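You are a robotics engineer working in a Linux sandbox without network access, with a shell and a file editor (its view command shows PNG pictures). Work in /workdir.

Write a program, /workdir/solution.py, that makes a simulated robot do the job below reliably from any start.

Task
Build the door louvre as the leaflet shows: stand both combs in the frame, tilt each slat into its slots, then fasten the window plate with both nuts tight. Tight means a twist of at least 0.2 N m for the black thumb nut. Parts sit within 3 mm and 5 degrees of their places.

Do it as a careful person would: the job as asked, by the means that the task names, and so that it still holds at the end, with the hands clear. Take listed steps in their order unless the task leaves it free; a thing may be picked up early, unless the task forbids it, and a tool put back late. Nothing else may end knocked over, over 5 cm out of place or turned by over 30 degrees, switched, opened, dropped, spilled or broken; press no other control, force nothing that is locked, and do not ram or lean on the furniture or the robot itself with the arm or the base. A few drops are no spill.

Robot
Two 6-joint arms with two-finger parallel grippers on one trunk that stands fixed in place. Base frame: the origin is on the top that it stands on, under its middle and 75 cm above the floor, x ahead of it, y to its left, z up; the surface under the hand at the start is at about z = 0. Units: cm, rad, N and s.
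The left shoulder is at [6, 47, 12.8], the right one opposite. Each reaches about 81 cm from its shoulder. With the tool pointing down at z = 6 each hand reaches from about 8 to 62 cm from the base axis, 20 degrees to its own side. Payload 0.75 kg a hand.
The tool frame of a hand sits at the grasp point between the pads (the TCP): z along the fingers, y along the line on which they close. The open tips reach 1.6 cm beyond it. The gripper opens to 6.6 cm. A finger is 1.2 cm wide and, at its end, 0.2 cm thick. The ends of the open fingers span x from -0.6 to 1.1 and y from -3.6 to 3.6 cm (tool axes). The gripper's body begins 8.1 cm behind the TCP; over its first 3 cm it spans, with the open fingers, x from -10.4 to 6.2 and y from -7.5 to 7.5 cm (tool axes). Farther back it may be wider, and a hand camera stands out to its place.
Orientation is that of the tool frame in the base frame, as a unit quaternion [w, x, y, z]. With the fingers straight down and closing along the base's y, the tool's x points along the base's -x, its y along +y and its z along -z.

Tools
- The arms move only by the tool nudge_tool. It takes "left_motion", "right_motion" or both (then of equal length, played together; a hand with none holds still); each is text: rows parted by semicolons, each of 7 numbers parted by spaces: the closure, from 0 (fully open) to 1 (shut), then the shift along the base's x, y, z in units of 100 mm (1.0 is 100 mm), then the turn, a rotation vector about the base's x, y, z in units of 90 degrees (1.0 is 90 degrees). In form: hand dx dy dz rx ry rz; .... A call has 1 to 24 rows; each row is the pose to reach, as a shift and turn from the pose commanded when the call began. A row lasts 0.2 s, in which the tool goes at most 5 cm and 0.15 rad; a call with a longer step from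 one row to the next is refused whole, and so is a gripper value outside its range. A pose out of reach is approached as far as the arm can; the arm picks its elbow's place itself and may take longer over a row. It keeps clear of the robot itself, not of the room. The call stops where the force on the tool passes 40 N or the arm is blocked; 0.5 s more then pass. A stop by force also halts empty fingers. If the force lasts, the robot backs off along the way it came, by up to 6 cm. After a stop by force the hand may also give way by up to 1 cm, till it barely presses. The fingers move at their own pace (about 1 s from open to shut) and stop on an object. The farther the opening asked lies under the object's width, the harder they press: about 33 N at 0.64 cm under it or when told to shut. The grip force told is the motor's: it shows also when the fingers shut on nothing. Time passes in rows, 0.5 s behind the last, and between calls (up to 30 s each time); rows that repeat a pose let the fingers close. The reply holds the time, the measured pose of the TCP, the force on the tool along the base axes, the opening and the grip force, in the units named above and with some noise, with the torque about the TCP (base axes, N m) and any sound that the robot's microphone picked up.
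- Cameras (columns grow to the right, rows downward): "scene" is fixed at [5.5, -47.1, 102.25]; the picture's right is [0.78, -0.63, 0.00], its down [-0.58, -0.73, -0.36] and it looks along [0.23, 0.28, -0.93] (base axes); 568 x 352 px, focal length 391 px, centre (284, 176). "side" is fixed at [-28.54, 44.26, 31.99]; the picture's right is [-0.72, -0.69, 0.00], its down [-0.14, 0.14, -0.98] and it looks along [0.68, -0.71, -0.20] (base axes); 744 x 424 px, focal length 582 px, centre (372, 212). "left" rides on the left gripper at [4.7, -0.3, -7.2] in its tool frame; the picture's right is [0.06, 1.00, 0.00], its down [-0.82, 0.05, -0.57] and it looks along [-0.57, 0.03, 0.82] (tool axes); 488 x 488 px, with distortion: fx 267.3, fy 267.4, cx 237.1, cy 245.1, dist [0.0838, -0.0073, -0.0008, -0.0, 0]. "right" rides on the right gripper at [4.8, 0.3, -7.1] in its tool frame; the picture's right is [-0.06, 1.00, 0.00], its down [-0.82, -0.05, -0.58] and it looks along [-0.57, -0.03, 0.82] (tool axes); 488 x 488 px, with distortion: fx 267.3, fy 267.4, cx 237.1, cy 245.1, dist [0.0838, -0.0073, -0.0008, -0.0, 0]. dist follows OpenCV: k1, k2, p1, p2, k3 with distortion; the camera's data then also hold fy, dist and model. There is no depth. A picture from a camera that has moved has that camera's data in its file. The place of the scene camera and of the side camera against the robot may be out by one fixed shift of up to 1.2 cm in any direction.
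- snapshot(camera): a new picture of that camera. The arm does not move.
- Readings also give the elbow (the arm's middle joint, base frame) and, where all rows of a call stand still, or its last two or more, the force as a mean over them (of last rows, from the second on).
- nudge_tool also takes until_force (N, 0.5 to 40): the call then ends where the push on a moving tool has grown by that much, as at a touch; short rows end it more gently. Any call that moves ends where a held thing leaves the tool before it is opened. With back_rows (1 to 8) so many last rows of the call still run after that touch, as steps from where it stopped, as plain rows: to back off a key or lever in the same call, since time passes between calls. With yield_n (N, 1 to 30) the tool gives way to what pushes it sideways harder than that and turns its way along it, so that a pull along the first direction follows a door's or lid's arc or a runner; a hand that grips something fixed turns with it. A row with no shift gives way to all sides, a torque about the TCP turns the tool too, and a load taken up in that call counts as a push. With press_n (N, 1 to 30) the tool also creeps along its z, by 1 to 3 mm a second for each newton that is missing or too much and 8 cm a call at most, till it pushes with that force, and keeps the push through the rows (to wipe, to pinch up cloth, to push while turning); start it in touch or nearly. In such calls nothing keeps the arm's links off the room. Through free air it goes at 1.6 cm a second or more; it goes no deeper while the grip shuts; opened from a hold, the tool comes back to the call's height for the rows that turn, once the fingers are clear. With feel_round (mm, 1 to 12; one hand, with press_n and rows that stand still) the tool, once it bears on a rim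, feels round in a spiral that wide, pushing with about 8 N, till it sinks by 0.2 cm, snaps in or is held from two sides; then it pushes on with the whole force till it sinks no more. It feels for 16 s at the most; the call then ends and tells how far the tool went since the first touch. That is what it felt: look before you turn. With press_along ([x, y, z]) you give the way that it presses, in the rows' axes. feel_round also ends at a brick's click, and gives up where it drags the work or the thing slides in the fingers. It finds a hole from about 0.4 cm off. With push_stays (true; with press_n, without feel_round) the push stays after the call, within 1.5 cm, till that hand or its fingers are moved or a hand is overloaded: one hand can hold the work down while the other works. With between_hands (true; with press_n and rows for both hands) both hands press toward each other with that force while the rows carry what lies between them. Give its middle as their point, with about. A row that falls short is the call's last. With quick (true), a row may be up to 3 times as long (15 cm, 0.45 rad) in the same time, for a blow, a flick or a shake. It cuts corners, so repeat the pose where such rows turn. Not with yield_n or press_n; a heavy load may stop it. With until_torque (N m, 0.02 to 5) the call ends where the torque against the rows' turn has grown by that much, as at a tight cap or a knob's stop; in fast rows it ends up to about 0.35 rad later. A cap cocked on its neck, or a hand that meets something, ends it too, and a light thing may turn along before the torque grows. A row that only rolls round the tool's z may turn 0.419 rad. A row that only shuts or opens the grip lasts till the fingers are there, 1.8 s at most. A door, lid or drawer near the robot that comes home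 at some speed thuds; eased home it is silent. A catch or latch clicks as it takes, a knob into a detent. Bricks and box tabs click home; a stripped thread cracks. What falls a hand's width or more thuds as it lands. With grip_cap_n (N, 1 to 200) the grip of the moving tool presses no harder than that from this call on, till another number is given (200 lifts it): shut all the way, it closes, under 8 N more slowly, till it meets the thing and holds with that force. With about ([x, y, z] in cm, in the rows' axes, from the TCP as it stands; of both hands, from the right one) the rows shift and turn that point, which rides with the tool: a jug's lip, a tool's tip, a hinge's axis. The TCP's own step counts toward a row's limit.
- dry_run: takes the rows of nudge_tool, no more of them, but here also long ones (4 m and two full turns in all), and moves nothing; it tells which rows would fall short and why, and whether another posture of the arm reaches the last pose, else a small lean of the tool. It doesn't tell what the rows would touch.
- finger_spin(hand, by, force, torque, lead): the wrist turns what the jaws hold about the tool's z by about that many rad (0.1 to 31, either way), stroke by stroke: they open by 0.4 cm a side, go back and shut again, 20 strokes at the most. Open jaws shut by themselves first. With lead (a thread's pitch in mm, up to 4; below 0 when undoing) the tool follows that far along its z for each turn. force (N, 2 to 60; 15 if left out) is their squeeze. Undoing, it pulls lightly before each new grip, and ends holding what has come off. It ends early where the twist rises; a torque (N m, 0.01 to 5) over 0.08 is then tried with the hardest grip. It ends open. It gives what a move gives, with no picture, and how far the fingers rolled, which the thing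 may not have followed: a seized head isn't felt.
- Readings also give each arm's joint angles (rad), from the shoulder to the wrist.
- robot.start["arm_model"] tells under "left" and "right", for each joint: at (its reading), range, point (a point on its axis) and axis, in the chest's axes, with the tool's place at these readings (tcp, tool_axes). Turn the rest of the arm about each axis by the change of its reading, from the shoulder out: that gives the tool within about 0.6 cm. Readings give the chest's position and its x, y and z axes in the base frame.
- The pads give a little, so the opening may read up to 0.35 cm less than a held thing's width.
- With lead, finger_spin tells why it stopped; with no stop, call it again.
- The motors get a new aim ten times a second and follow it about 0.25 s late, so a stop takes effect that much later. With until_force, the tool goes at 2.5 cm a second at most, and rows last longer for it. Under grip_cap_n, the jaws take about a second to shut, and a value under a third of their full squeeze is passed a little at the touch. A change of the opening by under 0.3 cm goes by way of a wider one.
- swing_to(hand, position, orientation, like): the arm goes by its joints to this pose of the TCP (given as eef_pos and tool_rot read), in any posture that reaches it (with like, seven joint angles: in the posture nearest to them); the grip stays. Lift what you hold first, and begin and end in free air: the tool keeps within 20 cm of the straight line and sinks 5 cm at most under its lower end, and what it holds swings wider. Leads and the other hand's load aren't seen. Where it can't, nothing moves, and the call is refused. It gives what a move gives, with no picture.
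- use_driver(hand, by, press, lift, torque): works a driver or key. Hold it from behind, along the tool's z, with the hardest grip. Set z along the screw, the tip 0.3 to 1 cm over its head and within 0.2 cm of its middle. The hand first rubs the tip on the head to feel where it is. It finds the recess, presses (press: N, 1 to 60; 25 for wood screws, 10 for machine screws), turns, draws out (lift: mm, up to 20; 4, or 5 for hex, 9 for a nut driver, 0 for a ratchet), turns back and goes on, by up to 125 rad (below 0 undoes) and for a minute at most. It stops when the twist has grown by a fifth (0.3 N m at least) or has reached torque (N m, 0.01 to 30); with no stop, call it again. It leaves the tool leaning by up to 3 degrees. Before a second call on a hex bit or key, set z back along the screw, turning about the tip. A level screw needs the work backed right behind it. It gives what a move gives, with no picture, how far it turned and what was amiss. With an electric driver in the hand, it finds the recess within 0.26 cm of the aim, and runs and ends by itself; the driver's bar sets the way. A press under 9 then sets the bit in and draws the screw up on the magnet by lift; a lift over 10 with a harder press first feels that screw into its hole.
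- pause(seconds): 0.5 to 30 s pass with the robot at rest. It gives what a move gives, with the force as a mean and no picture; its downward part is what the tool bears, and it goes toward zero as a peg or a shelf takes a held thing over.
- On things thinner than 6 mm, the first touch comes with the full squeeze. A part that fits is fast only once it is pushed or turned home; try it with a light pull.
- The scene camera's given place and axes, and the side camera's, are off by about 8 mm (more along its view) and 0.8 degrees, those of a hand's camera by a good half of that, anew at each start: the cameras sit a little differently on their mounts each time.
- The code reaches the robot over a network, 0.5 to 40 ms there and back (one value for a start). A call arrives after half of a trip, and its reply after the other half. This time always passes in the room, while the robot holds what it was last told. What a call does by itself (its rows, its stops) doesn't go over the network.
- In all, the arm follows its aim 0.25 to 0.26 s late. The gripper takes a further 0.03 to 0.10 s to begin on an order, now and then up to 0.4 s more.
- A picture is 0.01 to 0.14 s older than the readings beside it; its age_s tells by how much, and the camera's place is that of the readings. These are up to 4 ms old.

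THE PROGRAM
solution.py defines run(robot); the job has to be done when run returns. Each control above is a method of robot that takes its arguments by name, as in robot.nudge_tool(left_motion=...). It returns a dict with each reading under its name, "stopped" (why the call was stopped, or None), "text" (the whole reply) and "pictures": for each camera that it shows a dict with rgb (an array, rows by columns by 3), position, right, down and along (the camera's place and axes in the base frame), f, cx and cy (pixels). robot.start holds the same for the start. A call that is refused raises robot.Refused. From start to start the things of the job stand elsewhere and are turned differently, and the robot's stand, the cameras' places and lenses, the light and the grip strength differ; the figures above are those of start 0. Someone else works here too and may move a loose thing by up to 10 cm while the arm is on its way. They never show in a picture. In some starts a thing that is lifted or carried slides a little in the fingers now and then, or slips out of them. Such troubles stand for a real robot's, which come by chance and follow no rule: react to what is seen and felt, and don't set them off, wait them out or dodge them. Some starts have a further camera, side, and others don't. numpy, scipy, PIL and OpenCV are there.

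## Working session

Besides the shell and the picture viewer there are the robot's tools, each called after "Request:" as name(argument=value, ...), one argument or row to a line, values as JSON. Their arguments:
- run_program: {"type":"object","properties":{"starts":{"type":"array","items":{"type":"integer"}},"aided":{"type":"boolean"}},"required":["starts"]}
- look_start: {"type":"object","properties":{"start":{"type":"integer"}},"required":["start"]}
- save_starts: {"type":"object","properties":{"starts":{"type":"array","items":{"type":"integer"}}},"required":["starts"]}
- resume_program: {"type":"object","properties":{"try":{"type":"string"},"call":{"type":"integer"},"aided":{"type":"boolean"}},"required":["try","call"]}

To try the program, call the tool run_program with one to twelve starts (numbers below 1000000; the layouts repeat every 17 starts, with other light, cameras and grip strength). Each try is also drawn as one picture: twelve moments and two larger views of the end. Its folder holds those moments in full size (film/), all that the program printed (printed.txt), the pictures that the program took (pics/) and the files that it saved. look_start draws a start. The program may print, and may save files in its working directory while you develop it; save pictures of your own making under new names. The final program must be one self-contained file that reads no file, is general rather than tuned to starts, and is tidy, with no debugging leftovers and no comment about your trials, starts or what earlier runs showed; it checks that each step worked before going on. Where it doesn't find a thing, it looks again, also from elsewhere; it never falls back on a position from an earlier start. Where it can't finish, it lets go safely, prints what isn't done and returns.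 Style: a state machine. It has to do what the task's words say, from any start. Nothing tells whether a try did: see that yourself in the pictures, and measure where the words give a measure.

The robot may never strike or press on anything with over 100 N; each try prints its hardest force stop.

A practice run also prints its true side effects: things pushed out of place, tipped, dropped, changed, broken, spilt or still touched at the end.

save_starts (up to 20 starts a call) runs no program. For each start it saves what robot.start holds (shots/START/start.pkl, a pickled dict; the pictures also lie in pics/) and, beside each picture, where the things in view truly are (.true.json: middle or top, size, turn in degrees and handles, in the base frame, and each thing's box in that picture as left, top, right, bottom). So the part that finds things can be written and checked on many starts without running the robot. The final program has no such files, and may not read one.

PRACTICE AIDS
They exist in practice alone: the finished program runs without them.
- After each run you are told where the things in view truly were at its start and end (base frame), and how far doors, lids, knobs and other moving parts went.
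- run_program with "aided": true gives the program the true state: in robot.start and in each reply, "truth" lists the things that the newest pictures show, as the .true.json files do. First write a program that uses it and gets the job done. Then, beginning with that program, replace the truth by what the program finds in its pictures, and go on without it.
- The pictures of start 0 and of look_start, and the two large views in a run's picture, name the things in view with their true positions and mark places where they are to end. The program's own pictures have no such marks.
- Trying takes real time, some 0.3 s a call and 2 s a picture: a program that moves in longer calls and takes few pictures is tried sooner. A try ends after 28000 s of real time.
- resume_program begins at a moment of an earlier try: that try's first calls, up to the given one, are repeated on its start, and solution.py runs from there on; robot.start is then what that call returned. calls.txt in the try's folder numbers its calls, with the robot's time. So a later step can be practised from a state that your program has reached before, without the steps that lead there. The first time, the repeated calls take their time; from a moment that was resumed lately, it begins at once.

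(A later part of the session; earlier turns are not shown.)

```bash
cd /workdir; cat src/20_vision.py; cat dev/lib.py dev/f3.py dev/kin0.py dev/base0.py; cat solution.py | tail -80
```

```text
# ---------------------------------------------------------------------------------------------
# Fitting shapes to pictures
# ---------------------------------------------------------------------------------------------

class View:
    """A picture with its lens. Bodies are (shape, pose in the camera's frame)."""

    BINS = 8

    def __init__(self, picture):
        self.rgb = np.asarray(picture["rgb"], np.float32)[..., :3]
        self.size = np.array(self.rgb.shape[1::-1])
        self.told = axes(picture["right"], picture["down"], picture["along"], picture["position"])
        self.focal = np.array([picture["f"], picture.get("fy", picture["f"])], float)
        self.centre = np.array([picture["cx"], picture["cy"]], float)
        self.dist = np.array(picture.get("dist", np.zeros(5)), float)
        self.soft = cv2.GaussianBlur(self.rgb, (0, 0), 0.7)
        self.light = float(np.percentile(self.soft[::4, ::4, 1], 85)) / 170
        self.blocked = np.zeros(self.rgb.shape[:2], np.uint8)
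        red, green, blue = np.log(cv2.GaussianBlur(self.rgb, (0, 0), 1.0) + 8).transpose(2, 0, 1)
        self.is_blue = (blue - green > 0.2) & (blue - red > 0.42)
        self.is_green = (green - red > 0.16) & (green - blue > 0.07)
        self.is_yellow = (green - blue > 0.55) & (red - green > 0.05) & (red - green < 0.33)
        self.tint = np.hypot(green - red, blue - green)
        self.nearest = {}

    def project(self, points):
        depth = np.maximum(points[..., 2], 0.05)
        x, y = points[..., 0] / depth, points[..., 1] / depth
        k1, k2, p1, p2, k3 = self.dist
        r = np.minimum(x * x + y * y, 4.0)
        grow = 1 + r * (k1 + r * (k2 + r * k3))
        return np.stack([x * grow + 2 * p1 * x * y + p2 * (r + 2 * x * x),
                         y * grow + p1 * (r + 2 * y * y) + 2 * p2 * x * y], -1) * self.focal + self.centre

    def rays(self, pixels):
        lens = np.array([[self.focal[0], 0, self.centre[0]], [0, self.focal[1], self.centre[1]], [0, 0, 1]])
        flat = cv2.undistortPoints(np.array(pixels, float).reshape(-1, 1, 2), lens, self.dist)
        return np.c_[flat.reshape(-1, 2), np.ones(len(flat))]

    def at(self, image, pixels):
        index = np.clip(np.round(pixels).astype(int), 0, self.size - 1)
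        return image[index[..., 1], index[..., 0]]

    def shows(self, points, margin=3):
        """Which points fall in the picture, clear of the hand's own fingers."""
        pixels = self.project(points)
        inside = ((pixels >= margin) & (pixels < self.size - margin)).all(-1) & (points[..., 2] > 1)
        return inside & (self.at(self.blocked, pixels) == 0)

    def hidden(self, points, bodies):
        hidden = np.zeros(len(points), bool)
        for shape, pose in bodies:
            into = inv(pose)
            hidden |= shape.hides(into[:3, 3], carry(into, points))
        return hidden

    def outline(self, bodies, screens=()):
        """The bodies' visible edges: points, directions, deviations in pixels and body numbers."""
        rows = []
        for number, (shape, pose) in enumerate(bodies):
            points = carry(pose, shape.table[:, :3])
            table = shape.table[self.shows(points)]
            points = carry(pose, table[:, :3])
            along, face, other, twin = (table[:, i:i + 3] @ pose[:3, :3].T for i in (3, 6, 9, 12))
            sight = unit(points)
            front, beside = (sight * face).sum(1) < 1e-6, (sight * other).sum(1) < 0
            keep = (front != beside) | (front & (table[:, 15] > 0))
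            keep &= np.abs((sight * along).sum(1)) < 0.97
            normal = unit(np.cross(sight, along))
            width = np.abs((twin * normal).sum(1)) * self.focal[0] / points[:, 2] * beside
            keep &= front | (width > 2.5) | ~twin.any(1)
            sigma = 0.5 + np.where(width < 3.5, 0.6 * width, 0.5)
            rows.append(np.c_[points, along, sigma, np.full(len(sigma), number),
                              np.full(len(sigma), shape.blue)][keep])
        rows = np.vstack(rows)
        return rows[~self.hidden(rows[:, :3], list(bodies) + list(screens))]

    def linearise(self, rows, pivot):
        """Pixels, edge normals and how the pixels move with a twist in the pivot's frame."""
        points = rows[:, :3]
        pixels = self.project(points)
        slope = np.stack([(self.project(points + 1e-3 * e) - pixels) * 1e3 for e in np.eye(3)], -1)
        along = unit(np.einsum("nij,nj->ni", slope, rows[:, 3:6]))
        slope = slope @ pivot[:3, :3]
        lever = carry(inv(pivot), points)
        motion = np.concatenate([slope, np.cross(lever[:, None], slope)], -1)
        return pixels, np.c_[-along[:, 1], along[:, 0]], motion

    def nearest_edges(self, blue):
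        """For each edge direction and pixel, the nearest edge pixel of that direction."""
        if blue not in self.nearest:
            logs = np.log(cv2.GaussianBlur(self.rgb, (0, 0), 1.0) + 30 * self.light)
            gx, gy = (cv2.Sobel(logs, cv2.CV_32F, *order) * 125 for order in ((1, 0), (0, 1)))
            found = cv2.Canny(gx.astype(np.int16), gy.astype(np.int16), 25, 50, L2gradient=True) > 0
            near_blue = cv2.dilate(self.is_blue.astype(np.uint8), np.ones((5, 5), np.uint8)) > 0
            found &= (self.blocked == 0) & (near_blue | (not blue))
            angle = 0.5 * np.arctan2((2 * gx * gy).sum(2), (gx * gx - gy * gy).sum(2))
            maps = []
            for k in range(self.BINS):
                edges = found & (np.abs(np.sin(angle - k * np.pi / self.BINS)) < 0.36)
                edges[0, 0] = True
                label = cv2.distanceTransformWithLabels((~edges).astype(np.uint8), cv2.DIST_L2, 3,
                                                        labelType=cv2.DIST_LABEL_PIXEL)[1]
                maps.append(np.argwhere(edges)[:, ::-1].astype(np.int16)[label - 1])
            self.nearest[blue] = np.array(maps)
        return self.nearest[blue]

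    def search(self, rows, pivot, cov, tries):
        """Pulls many guesses onto the nearest edges and gives the best distinct twists."""
        rng = np.random.default_rng(0)
        rows = rows[rng.permutation(len(rows))[:260]]
        pixels, normal, motion = self.linearise(rows, pivot)
        across = np.einsum("ni,nij->nj", normal, motion)
        bins = np.round(np.arctan2(normal[:, 1], normal[:, 0]) * self.BINS / np.pi).astype(int) % self.BINS
        kinds = [(self.nearest_edges(blue), rows[:, 8] == blue) for blue in (False, True)
                 if (rows[:, 8] == blue).any()]
        guess = rng.standard_normal((tries, 6)) @ np.linalg.cholesky(cov).T * 1.2
        guess[0] = 0
        prior = np.linalg.inv(cov)
        for reach in (14, 10, 7, 5, 4, 3, 2.5, 2, 2):
            now = pixels + np.einsum("nij,tj->tni", motion, guess)
            index = np.clip(np.round(now).astype(int), 0, self.size - 1)
            miss = np.zeros_like(now)
            for maps, mine in kinds:
                miss[:, mine] = maps[bins[mine], index[:, mine, 1], index[:, mine, 0]] - now[:, mine]
            near = 1 / (1 + (miss ** 2).sum(2) / reach ** 2) ** 2
            weight = near / (4 * reach ** 2)
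            normal_eq = (weight[:, :, None] * across).transpose(0, 2, 1) @ across + prior
            pull = (weight * (miss * normal).sum(2)) @ across - guess @ prior
            guess = guess + np.linalg.solve(normal_eq, pull[..., None])[..., 0]
        score = near.mean(1) - 0.004 * ((guess @ prior) * guess).sum(1)
        best = []
        for i in np.argsort(-score):
            if len(best) == 3 or score[i] < score.max() - 0.12:
                break
            if all(np.abs(across @ (guess[i] - other)).max() > 4 for other in best):
                best.append(guess[i])
        return best

    def edge_offsets(self, pixels, normal, reach):
        """How far along each normal the nearest clear edge lies; NaN where there is none."""
        steps = np.arange(-reach - 1.5, reach + 1.6, 0.5)
        profile = 0
        for side in (-1.0, 0.0, 1.0):
            grid = (pixels + side * normal[:, ::-1] * (1, -1))[:, None] + steps[:, None] * normal[:, None]
            grid = grid.astype(np.float32)
            profile = profile + cv2.remap(self.soft, grid[..., 0], grid[..., 1], cv2.INTER_LINEAR,
                                          borderMode=cv2.BORDER_REPLICATE) / 3
        slope = np.linalg.norm(profile[:, 4:] - profile[:, :-4], axis=2)
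        contrast = slope / (profile[:, 2:-2].mean(2) + 40 * self.light)
        left, mid, right = slope[:, :-2], slope[:, 1:-1], slope[:, 2:]
        peak = (mid >= left) & (mid > right) & (contrast[:, 1:-1] > 0.09)
        offset = steps[3:-3] + 0.25 * (left - right) / np.minimum(left - 2 * mid + right, -1e-6)
        merit = np.where(peak, np.sqrt(np.minimum(contrast[:, 1:-1], 0.6)) / (1 + (offset / reach) ** 2 * 3), 0)
        pick = np.arange(len(pixels)), merit.argmax(1)
        return np.where(merit[pick] > 0, offset[pick], np.nan)

    def refine(self, bodies, screens, pivot, cov, six):
        """Sub-pixel fit from a close guess."""
        prior = np.linalg.inv(cov)
        fit = Fit(pivot, len(bodies))
        for stage, reach in enumerate((4, 3, 2, 2)):
            change = pivot @ twist(six) @ inv(pivot)
            if stage % 2 == 0:
                rows = self.outline([(shape, change @ pose) for shape, pose in bodies], screens)
                if len(rows) < 12:
                    return fit
                back = inv(change)
                points, along = carry(back, rows[:, :3]), rows[:, 3:6] @ back[:3, :3].T
            rows[:, :3], rows[:, 3:6] = carry(change, points), along @ change[:3, :3].T
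            pixels, normal, motion = self.linearise(rows, pivot @ shift(*six[:3]))
            across = np.einsum("ni,nij->nj", normal, motion)
            offset = self.edge_offsets(pixels, normal, reach)
            seen, offset, step = ~np.isnan(offset), np.nan_to_num(offset), np.zeros(6)
            for _ in range(4):
                miss = (offset - across @ step) / (rows[:, 6] * reach * 0.6)
                weight = seen / (1 + miss ** 2) ** 2 / rows[:, 6] ** 2 / 4
                information = (across * weight[:, None]).T @ across
                step = np.linalg.solve(information + prior, across.T @ (weight * offset) - prior @ six)
            six = untwist(moved(twist(six), step))
        good = seen & (np.abs(offset - across @ step) < 0.5 + rows[:, 6])
        owner = rows[:, 7].astype(int)
        fit.six, fit.pose, fit.information = six, pivot @ twist(six), information
        fit.visible = np.bincount(owner, minlength=len(bodies))
        fit.matched = np.bincount(owner, good, minlength=len(bodies))
        fit.share, fit.surprise = good.mean(), float(six @ prior @ six)
        fit.cov = np.linalg.inv(information + prior)
        return fit

    def fit(self, bodies, pivot, cov, screens=(), tries=60):
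        """Moves the bodies as one, by a twist of this covariance in the pivot's frame, onto the edges."""
        rows = self.outline(bodies, screens)
        if len(rows) < 12:
            return Fit(pivot, len(bodies))
        guesses = self.search(rows, pivot, cov, tries) if tries else [np.zeros(6)]
        fits = [self.refine(bodies, screens, pivot, cov, six) for six in guesses]
        return max(fits, key=lambda fit: fit.matched.sum() / max(fit.visible.sum(), 0.7 * len(rows))
                   - 0.003 * fit.surprise)


class Fit:
    """The outcome of a fit: the pivot's new pose, and how many edge points agree with it."""

    def __init__(self, pose, bodies):
        self.pose, self.six = pose, np.zeros(6)
        self.information, self.cov = np.zeros((6, 6)), np.eye(6)
        self.visible, self.matched = np.zeros(bodies), np.zeros(bodies)
        self.share, self.surprise = 0.0, 0.0

    def good(self, share=0.55, points=30):
        return self.share >= share and self.matched.sum() >= points

import glob,pickle,time,sys,os
for _f in sorted(glob.glob('/workdir/src/*.py')):
    exec(compile(open(_f).read(),_f,'exec'))
np.set_printoptions(linewidth=200,suppress=True,precision=2)
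from mont import mont
def load(f):
    d=pickle.load(open(f,'rb')); return View(d['pictures'][d['cam']])
def draw(v,bodies,screens=(),sc=2,flip=True,text=None,im=None):
    if im is None:
        im=cv2.resize(np.clip(v.rgb[:,:,::-1],0,255).astype(np.uint8),None,fx=sc,fy=sc,interpolation=cv2.INTER_CUBIC)
        cs,_=cv2.findContours(cv2.resize(v.blocked,None,fx=sc,fy=sc,interpolation=cv2.INTER_NEAREST),cv2.RETR_LIST,cv2.CHAIN_APPROX_NONE)
        cv2.drawContours(im,cs,-1,(200,0,200),1)
    rows=v.outline(bodies,screens) if bodies else []
    if len(rows):
        px,n,_=v.linearise(rows,np.eye(4)); off=v.edge_offsets(px,n,2)
        for p,o,r in zip(px,off,rows):
            c=(0,255,0) if abs(o)<.5+r[6] else (0,0,255)
            cv2.circle(im,tuple(np.round(((p+.5)*sc-.5)*8).astype(int)),8,c,-1,cv2.LINE_AA,3)
    if flip: im=np.ascontiguousarray(im[::-1,::-1])
    if text: cv2.putText(im,text,(5,18),0,.55,(0,255,255),1)
    return im
from lib import *
C0={'right':twist([4.7495, 0.28, -7.0568, -0.4689, -0.4986, 1.5749]),'left':twist([4.7445, -0.2845, -7.0206, -0.4896, -0.4623, 1.4594])}
def mount(v,side):
    f=v.fit([(finger_edges(6.6),inv(C0[side]))],np.eye(4),spread(.4,.35),tries=120)
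    return C0[side]@inv(f.pose),f
if __name__=='__main__':
    L=[]
    for s in range(17):
        d=pickle.load(open(f'../shots/{s}/start.pkl','rb'))
        for side in ('left','right'):
            t=time.time(); v=View(d['pictures'][side]); m,f=mount(v,side); L.append(gap(C0[side],m)*[1,1,1,57,57,57])
            print(s,side,L[-1],f.share,f.matched,'%.2f'%(time.time()-t))
    print(np.mean(L,0),np.std(L,0))
    S=sorted(glob.glob('../runs/004_start0/snap*fing*.pkl')); W=[6.6,5,3.6,2.3,1,0]
    V=[load(f) for f in S]; m,f=mount(V[0],'right'); print(gap(C0['right'],m))
    ims=[]
    for v,w in zip(V,W):
        block_fingers(v,m,w); ims.append(draw(v,[],sc=1))
    mont(ims,'../v/a.png',3)
class Kin:
    def __init__(s,start,side):
        m=start['arm_model'][side]; k=[0,1,3,4,5,6]; s.k=k
        o=np.array([0,0,start['chest position'][2]])
        s.at=np.array(m['at'])[k]; s.pt=np.array(m['point'])[k]+o; s.ax=np.array(m['axis'])[k]; s.ax/=np.linalg.norm(s.ax,axis=1)[:,None]
        u,_,v=np.linalg.svd(np.array(m['tool_axes']).T); s.R=u@v; s.p=np.array(m['tcp'])+o; s.rng=np.array(m['range'])[k]
    def fk(s,q):
        R=np.eye(3); t=np.zeros(3); A=[];P=[]
        for a,p,d in zip(s.ax,s.pt,q-s.at):
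            A.append(R@a); P.append(R@p+t); Q=rv(a*d); t=t+R@(p-Q@p); R=R@Q
        p=R@s.p+t; A=np.array(A);P=np.array(P)
        return p,R@s.R,np.vstack([np.cross(A,p-P).T,A.T])
    def ik(s,p,R,q):
        q=np.array(q,float)
        for i in range(40):
            p1,R1,J=s.fk(q); e=np.r_[p-p1,Rot.from_matrix(R@R1.T).as_rotvec()]
            d=np.linalg.solve(J,e); q+=d*min(1,.3/(np.abs(d).max()+1e-12))
            if np.abs(d).max()<1e-6: break
        return q
import numpy as np, pickle, time
from scipy.spatial.transform import Rotation as Rot
def quat(q): return Rot.from_quat([q[1],q[2],q[3],q[0]]).as_matrix()
def rv(v): return Rot.from_rotvec(v).as_matrix()
def Rx(d): return rv([np.radians(d),0,0])
def Ry(d): return rv([0,np.radians(d),0])
def Rz(d): return rv([0,0,np.radians(d)])
DOWN=np.diag([-1.,1,-1])
LOG=[]
class Arm:
    def __init__(s,robot,side):
        s.robot=robot; s.side=side; s.r=robot.start
        s.p=np.array(s.r[side+'_eef_pos']); s.R=quat(s.r[side+'_tool_rot']); s.g=0.
    def rows(s,way,step=3.,ang=.12):
        out=[];p,R=s.p,s.R
        for (p1,R1,g) in way:
            w=Rot.from_matrix(R1@R.T).as_rotvec()
            n=max(1,int(np.ceil(max(np.linalg.norm(p1-p)/step,np.linalg.norm(w)/ang))))
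            for i in range(1,n+1): out.append((p+(p1-p)*i/n,rv(w*i/n)@R,g))
            p,R=p1,R1
        return out
    def play(s,rows,**kw):
        for i in range(0,len(rows),24):
            ch=rows[i:i+24]
            txt=';'.join(' '.join('%.5f'%x for x in [g,*((p-s.p)/10),*(Rot.from_matrix(R@s.R.T).as_rotvec()/(np.pi/2))]) for p,R,g in ch)
            t=time.time()
            s.r=s.robot.nudge_tool(**{s.side+'_motion':txt},**kw)
            s.p,s.R,s.g=ch[-1]
            m=np.array(s.r[s.side+'_eef_pos']); M=quat(s.r[s.side+'_tool_rot'])
            print(s.side,'t',s.r['clock'],'cmd',np.round(s.p,2),'err',np.round(m-s.p,2),np.round(np.degrees(Rot.from_matrix(M@s.R.T).as_rotvec()),1),'F',s.r[s.side+'_force'],'w',s.r[s.side+'_gripper_width'],s.r['stopped'],list(s.r.get('pictures',{})),'%.1fs'%(time.time()-t))
            if s.r['stopped']:
                print(s.r['text'])
                s.p,s.R=m,M
                break
        return s.r
    def go(s,p,R=None,g=None,step=3.,ang=.12,hold=0,**kw):
        R=s.R if R is None else R; g=s.g if g is None else g
        rows=s.rows([(np.array(p,float),R,g)],step,ang)
        return s.play(rows+[rows[-1]]*hold,**kw)
def snap(robot,cam,tag):
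    r=robot.snapshot(camera=cam)
    d=dict(r); d['tag']=tag; d['cam']=cam
    pickle.dump(d,open('snap_%03d_%s.pkl'%(len(LOG),tag),'wb')); LOG.append(tag)
    return r
LOG=[]
class Arm:
    def __init__(s,robot,side):
        s.robot=robot; s.side=side; s.r=robot.start
        s.p=np.array(s.r[side+'_eef_pos']); s.R=quat(s.r[side+'_tool_rot']); s.g=0.
    def rows(s,way,step=3.,ang=.12):
        out=[];p,R=s.p,s.R
        for (p1,R1,g) in way:
            w=Rot.from_matrix(R1@R.T).as_rotvec()
            n=max(1,int(np.ceil(max(np.linalg.norm(p1-p)/step,np.linalg.norm(w)/ang))))
            for i in range(1,n+1): out.append((p+(p1-p)*i/n,rv(w*i/n)@R,g))
            p,R=p1,R1
        return out
    def play(s,rows,**kw):
        for i in range(0,len(rows),24):
            ch=rows[i:i+24]
            txt=';'.join(' '.join('%.5f'%x for x in [g,*((p-s.p)/10),*(Rot.from_matrix(R@s.R.T).as_rotvec()/(np.pi/2))]) for p,R,g in ch)
            t=time.time()
            s.r=s.robot.nudge_tool(**{s.side+'_motion':txt},**kw)
            s.p,s.R,s.g=ch[-1]
            m=np.array(s.r[s.side+'_eef_pos']); M=quat(s.r[s.side+'_tool_rot'])
            print(s.side,'t',s.r['clock'],'cmd',np.round(s.p,2),'err',np.round(m-s.p,2),np.round(np.degrees(Rot.from_matrix(M@s.R.T).as_rotvec()),1),'F',s.r[s.side+'_force'],'w',s.r[s.side+'_gripper_width'],s.r['stopped'],list(s.r.get('pictures',{})),'%.1fs'%(time.time()-t))
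            if s.r['stopped']:
                print(s.r['text'])
                s.p,s.R=m,M
                break
        return s.r
    def go(s,p,R=None,g=None,step=3.,ang=.12,hold=0,**kw):
        R=s.R if R is None else R; g=s.g if g is None else g
        rows=s.rows([(np.array(p,float),R,g)],step,ang)
        return s.play(rows+[rows[-1]]*hold,**kw)
def snap(robot,cam,tag):
    r=robot.snapshot(camera=cam)
    d=dict(r); d['tag']=tag; d['cam']=cam
    pickle.dump(d,open('snap_%03d_%s.pkl'%(len(LOG),tag),'wb')); LOG.append(tag)
    return r
class Kin:
    def __init__(s,start,side):
        m=start['arm_model'][side]; k=[0,1,3,4,5,6]; s.k=k
        o=np.array([0,0,start['chest position'][2]])
        s.at=np.array(m['at'])[k]; s.pt=np.array(m['point'])[k]+o; s.ax=np.array(m['axis'])[k]; s.ax/=np.linalg.norm(s.ax,axis=1)[:,None]
        u,_,v=np.linalg.svd(np.array(m['tool_axes']).T); s.R=u@v; s.p=np.array(m['tcp'])+o; s.rng=np.array(m['range'])[k]
    def fk(s,q):
        R=np.eye(3); t=np.zeros(3); A=[];P=[]
        for a,p,d in zip(s.ax,s.pt,q-s.at):
            A.append(R@a); P.append(R@p+t); Q=rv(a*d); t=t+R@(p-Q@p); R=R@Q
        p=R@s.p+t; A=np.array(A);P=np.array(P)
        return p,R@s.R,np.vstack([np.cross(A,p-P).T,A.T])
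    def ik(s,p,R,q):
        q=np.array(q,float)
        for i in range(40):
            p1,R1,J=s.fk(q); e=np.r_[p-p1,Rot.from_matrix(R@R1.T).as_rotvec()]
            d=np.linalg.solve(J,e); q+=d*min(1,.3/(np.abs(d).max()+1e-12))
            if np.abs(d).max()<1e-6: break
        return q
def run(robot):
    A={'right':Arm(robot,'right'),'left':Arm(robot,'left')}; REC=[]
    R,L=A['right'],A['left']
    print(robot.dry_run(right_motion='0 0.1 0.2 0 0 0 0'))
    print(robot.dry_run(right_motion='0 6 0.2 0 0 0 0'))
    def rec(a,tag):
        r=robot.snapshot(camera=a.side)
        REC.append(dict(tag=tag,side=a.side,p=a.p.copy(),R=a.R.copy(),r={k:v for k,v in a.r.items() if k not in('pictures','truth')},pic=r['pictures'][a.side]))
    L.go([30,25,25],DOWN)
    rng=np.random.default_rng(1)
    def wiggle(a,q0):
        K=Kin(robot.start,a.side); q=K.ik(a.p,a.R,np.array(a.r[a.side+'_joint angles'])[K.k]); p0,R0=a.p,a.R
        for s in ([1,1,-1,1,1,1],[-1,-1,1,-1,-1,-1],[1,1,-1,1,1,1],[1,-1,1,-1,1,-1],[-1,1,-1,1,-1,1],[1,1,-1,1,1,1]):
            p,Rr,_=K.fk(q-np.array(s)*[.025,.035,.035,.08,.08,.1])
            a.play(a.rows([(p,Rr,0),(p,Rr,0),(p0,R0,0)],ang=.14)); rec(a,'wig')
    for p,Rr in [([38,-24.5,13],DOWN),([42,-20,12],Rx(35)@DOWN),([42,-30,12],Rx(-40)@DOWN),([42,-24,14],Rz(-90)@DOWN),([36,-47,10],Rz(-20)@DOWN),([36,-57,8],DOWN),
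        ([28,-30,12],Ry(-10)@DOWN),([29,-6,9],Rx(15)@DOWN),([42,-7,10],Ry(-10)@DOWN),([42,-22,14],Rz(90)@DOWN),([26,-24,10],Rz(60)@DOWN),([20,-15,8],DOWN),([30,-15,22],Ry(15)@DOWN),([42,-24,11],DOWN)]:
        R.go(p,Rr); rec(R,'pose')
    wiggle(R,None)
    R.go([42,-24,14],Rx(-35)@DOWN); wiggle(R,None)
    R.go([30,-45,20],DOWN)
    for p,Rr in [([30,10,10],DOWN),([42,10,10],Ry(-10)@DOWN),([42,2,10],Ry(-25)@DOWN),([30,-2,9],DOWN),([30,-3,18],Rx(-30)@Rz(-90)@DOWN),([36,-10,14],Rx(-40)@Rz(-90)@DOWN),([28,-8,14],Rx(-30)@Rz(-45)@DOWN),([22,5,8],Rz(-20)@DOWN),([30,6,10],DOWN)]:
        L.go(p,Rr); rec(L,'pose')
    wiggle(L,None)
    pickle.dump((REC,dict(robot.start)),open('rec.pkl','wb'))
```

```bash
cd /workdir; cat dev/f4.py | head -60; ls runs/005_start8; cat runs/005_start8/printed.txt | cut -c1-170 | head -70; nproc; free -g
```

```text
from lib import *
from f3 import mount,C0
from scipy.spatial import cKDTree
def kit(shapes):
    c,s,p,f,b=shapes
    return [(f,FRAME_REST),(b,np.eye(4)),(p,PLATE_REST)]+[(c,r) for r in COMB_RESTS]+[(s,r) for r in SLAT_RESTS]
data=[]; ims=[]
def add(v,m,K,name):
    block_fingers(v,m,6.6); t=time.time()
    cam=v.told
    B=[(s,inv(cam)@K@r) for s,r in kit((COMB,SLAT,PLATE,FRAME,BOARD))]
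    f=v.fit(B,np.eye(4),spread(.6,2.),tries=100)
    cam=cam@inv(f.pose)
    print(name,gap(v.told,cam)*[1,1,1,57,57,57],'%.2f'%f.share,f.matched.sum(),'%.2fs'%(time.time()-t))
    ims.append(draw(v,[(s,f.pose@p) for s,p in B],sc=1.3,text=name))
    if f.good(): data.append((v,inv(K)@cam))
K=shift(36.2,-24.5,0)
d=pickle.load(open(f'../shots/0/start.pkl','rb')); m,_=mount(View(d['pictures']['right']),'right')
for f in sorted(glob.glob('../runs/003_start0/snap*.pkl'))[6:18]+sorted(glob.glob('../runs/004_start0/snap*.pkl'))[:2]: add(load(f),m,K,f[-20:])
m,_=mount(View(d['pictures']['left']),'left'); add(load('../runs/004_start0/snap_008_grip.pkl'),m,K,'grip')
mont(ims[:9],'../v/a.png',3); mont(ims[9:],'../v/b.png',3); ims=[]
for s in range(17):
    d=pickle.load(open(f'../shots/{s}/start.pkl','rb'))
    for side in ('left','right'):
        v=View(d['pictures'][side]); m,f=mount(v,side)
        if f.share<.85: print('mount',f.share)
        if s not in(2,9) or side=='right': add(v,m,shift(36.2,-24.5-5*(s==12),0),f'{s}{side}')
for v,_ in data: v.nearest={}
pickle.dump([(v.__dict__,c) for v,c in data],open('/tmp/ba.pkl','wb'))
calls.txt
film
film.png
pics
printed.txt
rec.pkl
solution.py
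{'stopped': None, 'text': 'every row is in reach', 'every row is in reach': '', 'pictures': {}}
{'stopped': None, 'text': 'right hand would fall short: row 1 (row 1: the arm is stretched; short by 41.4 cm and 0.0 rad; no clear posture reaches the last pose from here
left t 1.6 cmd [30. 25. 25.] err [-0.01 -0.37  0.33] [-0.3  0.   0.2] F [1.2, -1.4, 2.1] w 6.6 None [] 0.9s
right t 2.9 cmd [ 38.  -24.5  13. ] err [-0.05 -0.3   0.41] [ 0.3 -0.5  0.2] F [1.0, -0.1, 1.7] w 6.6 None [] 0.8s
right t 4.7 cmd [ 42. -20.  12.] err [-0.16 -0.01  0.24] [-0.2 -0.1 -0.3] F [-1.0, 0.0, 0.9] w 6.6 None [] 1.0s
right t 7.4 cmd [ 42. -30.  12.] err [-0.25 -0.29 -0.08] [0.5 0.5 0.4] F [-2.4, -1.6, -0.4] w 6.6 None [] 1.4s
right t 11.0 cmd [ 42. -24.  14.] err [-0.1   0.14 -0.66] [-2.   0.7  0.8] F [3.1, 2.7, 0.5] w 6.6 None [] 1.9s
right t 13.7 cmd [ 36. -47.  10.] err [-0.11  0.24 -0.04] [ 0.1  0.5 -0.3] F [2.4, 0.7, 0.5] w 6.6 None [] 1.8s
right t 15.1 cmd [ 36. -57.   8.] err [-0.39  0.47  0.21] [ 0.9  0.5 -0.2] F [-2.4, 1.4, -0.7] w 6.6 None [] 1.0s
right t 17.6 cmd [ 28. -30.  12.] err [-0.32 -0.38  0.  ] [-0.1  0.   0.1] F [-1.8, -1.1, 0.0] w 6.6 None [] 1.5s
right t 20.0 cmd [29. -6.  9.] err [-0.04 -0.61 -0.27] [-0.7 -0.2 -0.4] F [-1.6, -2.6, 0.4] w 6.6 None [] 1.4s
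right t 21.5 cmd [42. -7. 10.] err [-0.55 -0.2  -0.44] [-0.4  0.1  0.1] F [-2.5, -2.9, -0.4] w 6.6 None [] 1.2s
right t 24.9 cmd [ 42. -22.  14.] err [-0.14  0.15 -0.77] [-0.1  2.  -0.3] F [2.2, 2.3, -0.2] w 6.6 None [] 1.7s
right t 26.6 cmd [ 26. -24.  10.] err [ 0.01 -0.1  -0.08] [0.2 1.  0.2] F [1.3, 1.4, 0.1] w 6.6 None [] 1.0s
right t 29.0 cmd [ 20. -15.   8.] err [-0.07 -0.56  0.01] [-0.5 -0.3  0.5] F [-0.4, -2.4, 0.0] w 6.6 None [] 1.5s
right t 30.7 cmd [ 30. -15.  22.] err [-0.17 -0.12  0.04] [-0.3 -0.5 -0.3] F [-1.7, -3.0, -2.1] w 6.6 None [] 1.0s
right t 32.7 cmd [ 42. -24.  11.] err [-0.31 -0.04  0.25] [ 0.3 -0.2 -0.3] F [0.5, 0.1, 1.3] w 6.6 None [] 1.0s
right t 34.2 cmd [ 42. -24.  11.] err [-0.18 -0.51 -0.11] [-0.1 -0.1  0.2] F [-2.3, -2.7, -0.8] w 6.6 None [] 0.9s
right t 35.8 cmd [ 42. -24.  11.] err [-0.33  0.22 -0.7 ] [-0.3  0.7 -0.3] F [2.4, 1.8, -0.8] w 6.6 None [] 0.9s
right t 37.3 cmd [ 42. -24.  11.] err [-0.21 -0.36 -0.11] [-0.3 -0.1  0.2] F [-1.9, -2.4, 0.2] w 6.6 None [] 0.9s
right t 38.9 cmd [ 42. -24.  11.] err [ 0.06 -0.04 -0.6 ] [-0.2  0.3 -0.7] F [3.1, 2.1, -1.4] w 6.6 None [] 1.3s
right t 40.5 cmd [ 42. -24.  11.] err [-0.49 -0.06 -0.08] [-0.5  0.   0.8] F [-2.2, 0.3, -0.1] w 6.6 None [] 0.9s
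right t 42.0 cmd [ 42. -24.  11.] err [-0.25 -0.46  0.  ] [-0.2 -0.1  0.2] F [-2.8, -2.2, -0.1] w 6.6 None [] 0.9s
right t 43.8 cmd [ 42. -24.  14.] err [-0.24 -0.23 -0.15] [0.4 0.5 0.6] F [-2.4, -3.0, -0.2] w 6.6 None [] 1.3s
right t 44.9 cmd [ 42. -24.  14.] err [-0.02 -0.29  0.04] [-0.3  0.3  1.1] F [-2.4, -2.0, -0.2] w 6.6 None [] 0.7s
right t 46.0 cmd [ 42. -24.  14.] err [-0.25  0.31 -0.9 ] [-0.4  0.9  0.2] F [3.5, 3.9, -0.1] w 6.6 None [] 0.7s
right t 47.2 cmd [ 42. -24.  14.] err [ 0.04 -0.33 -0.15] [-0.2  0.3  0.9] F [-2.7, -2.2, -0.1] w 6.6 None [] 0.7s
right t 48.7 cmd [ 42. -24.  14.] err [ 0.16  0.02 -0.84] [-0.2  0.7 -0.2] F [3.8, 3.6, -0.9] w 6.6 None [] 1.1s
right t 50.3 cmd [ 42. -24.  14.] err [-0.31 -0.1  -0.01] [-0.4  0.5  1.1] F [-3.8, -1.7, -0.3] w 6.6 None [] 1.0s
right t 51.4 cmd [ 42. -24.  14.] err [-0.13 -0.28 -0.13] [-0.1  0.3  0.9] F [-2.1, -2.5, -0.7] w 6.6 None [] 0.9s
right t 53.8 cmd [ 30. -45.  20.] err [0.07 0.05 0.24] [ 0.2 -0.1 -0.1] F [1.5, 0.2, 0.6] w 6.6 None [] 1.5s
left t 55.9 cmd [30. 10. 10.] err [-0.31  0.66  0.21] [ 0.1 -0.1  0.1] F [-0.8, 3.9, -0.4] w 6.6 None [] 1.4s
left t 57.4 cmd [42. 10. 10.] err [-0.38  0.33 -0.03] [-0.   0.4  0.1] F [-2.7, 3.0, -0.2] w 6.6 None [] 0.9s
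left t 58.5 cmd [42.  2. 10.] err [-0.39  0.4  -0.28] [ 0.1  0.6 -0.7] F [-1.7, 4.6, 0.7] w 6.6 None [] 0.8s
left t 60.2 cmd [30. -2.  9.] err [-0.11  0.46  0.01] [ 0.5 -0.2 -0.2] F [-2.4, 5.9, -1.0] w 6.6 None [] 1.2s
left t 63.6 cmd [30. -3. 18.] err [-0.33  0.09 -1.41] [ 1.9  2.3 -0.5] F [0.9, -1.0, -1.4] w 6.6 None [] 2.2s
left t 65.0 cmd [ 36. -10.  14.] err [-0.57  0.41 -0.7 ] [ 1.   1.9 -0.9] F [-3.9, 4.8, -1.0] w 6.6 None [] 1.1s
left t 66.9 cmd [28. -8. 14.] err [ 0.21  0.12 -1.19] [ 0.5  0.8 -0.3] F [2.3, -5.4, 0.1] w 6.6 None [] 1.4s
left t 68.7 cmd [22.  5.  8.] err [ 0.14  0.25 -0.45] [0.1 0.3 0.2] F [1.4, -3.0, -0.4] w 6.6 None [] 1.5s
left t 69.8 cmd [30.  6. 10.] err [-0.31  0.64  0.  ] [ 0.2  0.1 -0.3] F [-2.0, 4.4, -1.4] w 6.6 None [] 0.8s
left t 71.5 cmd [30.  6. 10.] err [-0.14  0.59  0.15] [-0.  -0.3 -0.1] F [-1.9, 2.9, 0.5] w 6.6 None [] 1.0s
left t 73.0 cmd [30.  6. 10.] err [-0.28  0.03 -0.59] [0.7 0.5 0.3] F [1.7, -4.2, -0.2] w 6.6 None [] 0.9s
left t 74.6 cmd [30.  6. 10.] err [-0.08  0.58 -0.02] [ 0.2 -0.3 -0.1] F [-2.0, 2.6, -0.3] w 6.6 None [] 1.2s
left t 76.1 cmd [30.  6. 10.] err [ 0.08  0.23 -0.59] [0.2 0.5 0.6] F [2.0, -3.9, -0.8] w 6.6 None [] 0.9s
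left t 77.7 cmd [30.  6. 10.] err [-0.35  0.5   0.06] [ 0.3 -0.3 -0.5] F [-1.0, 3.5, -0.6] w 6.6 None [] 1.2s
left t 79.2 cmd [30.  6. 10.] err [-0.19  0.56  0.06] [ 0.2 -0.5 -0.3] F [-2.8, 3.0, 0.1] w 6.6 None [] 1.2s
2
               total        used        free      shared  buff/cache   available
Mem:               3           0           3           0           0           3
Swap:              0           0           0
```

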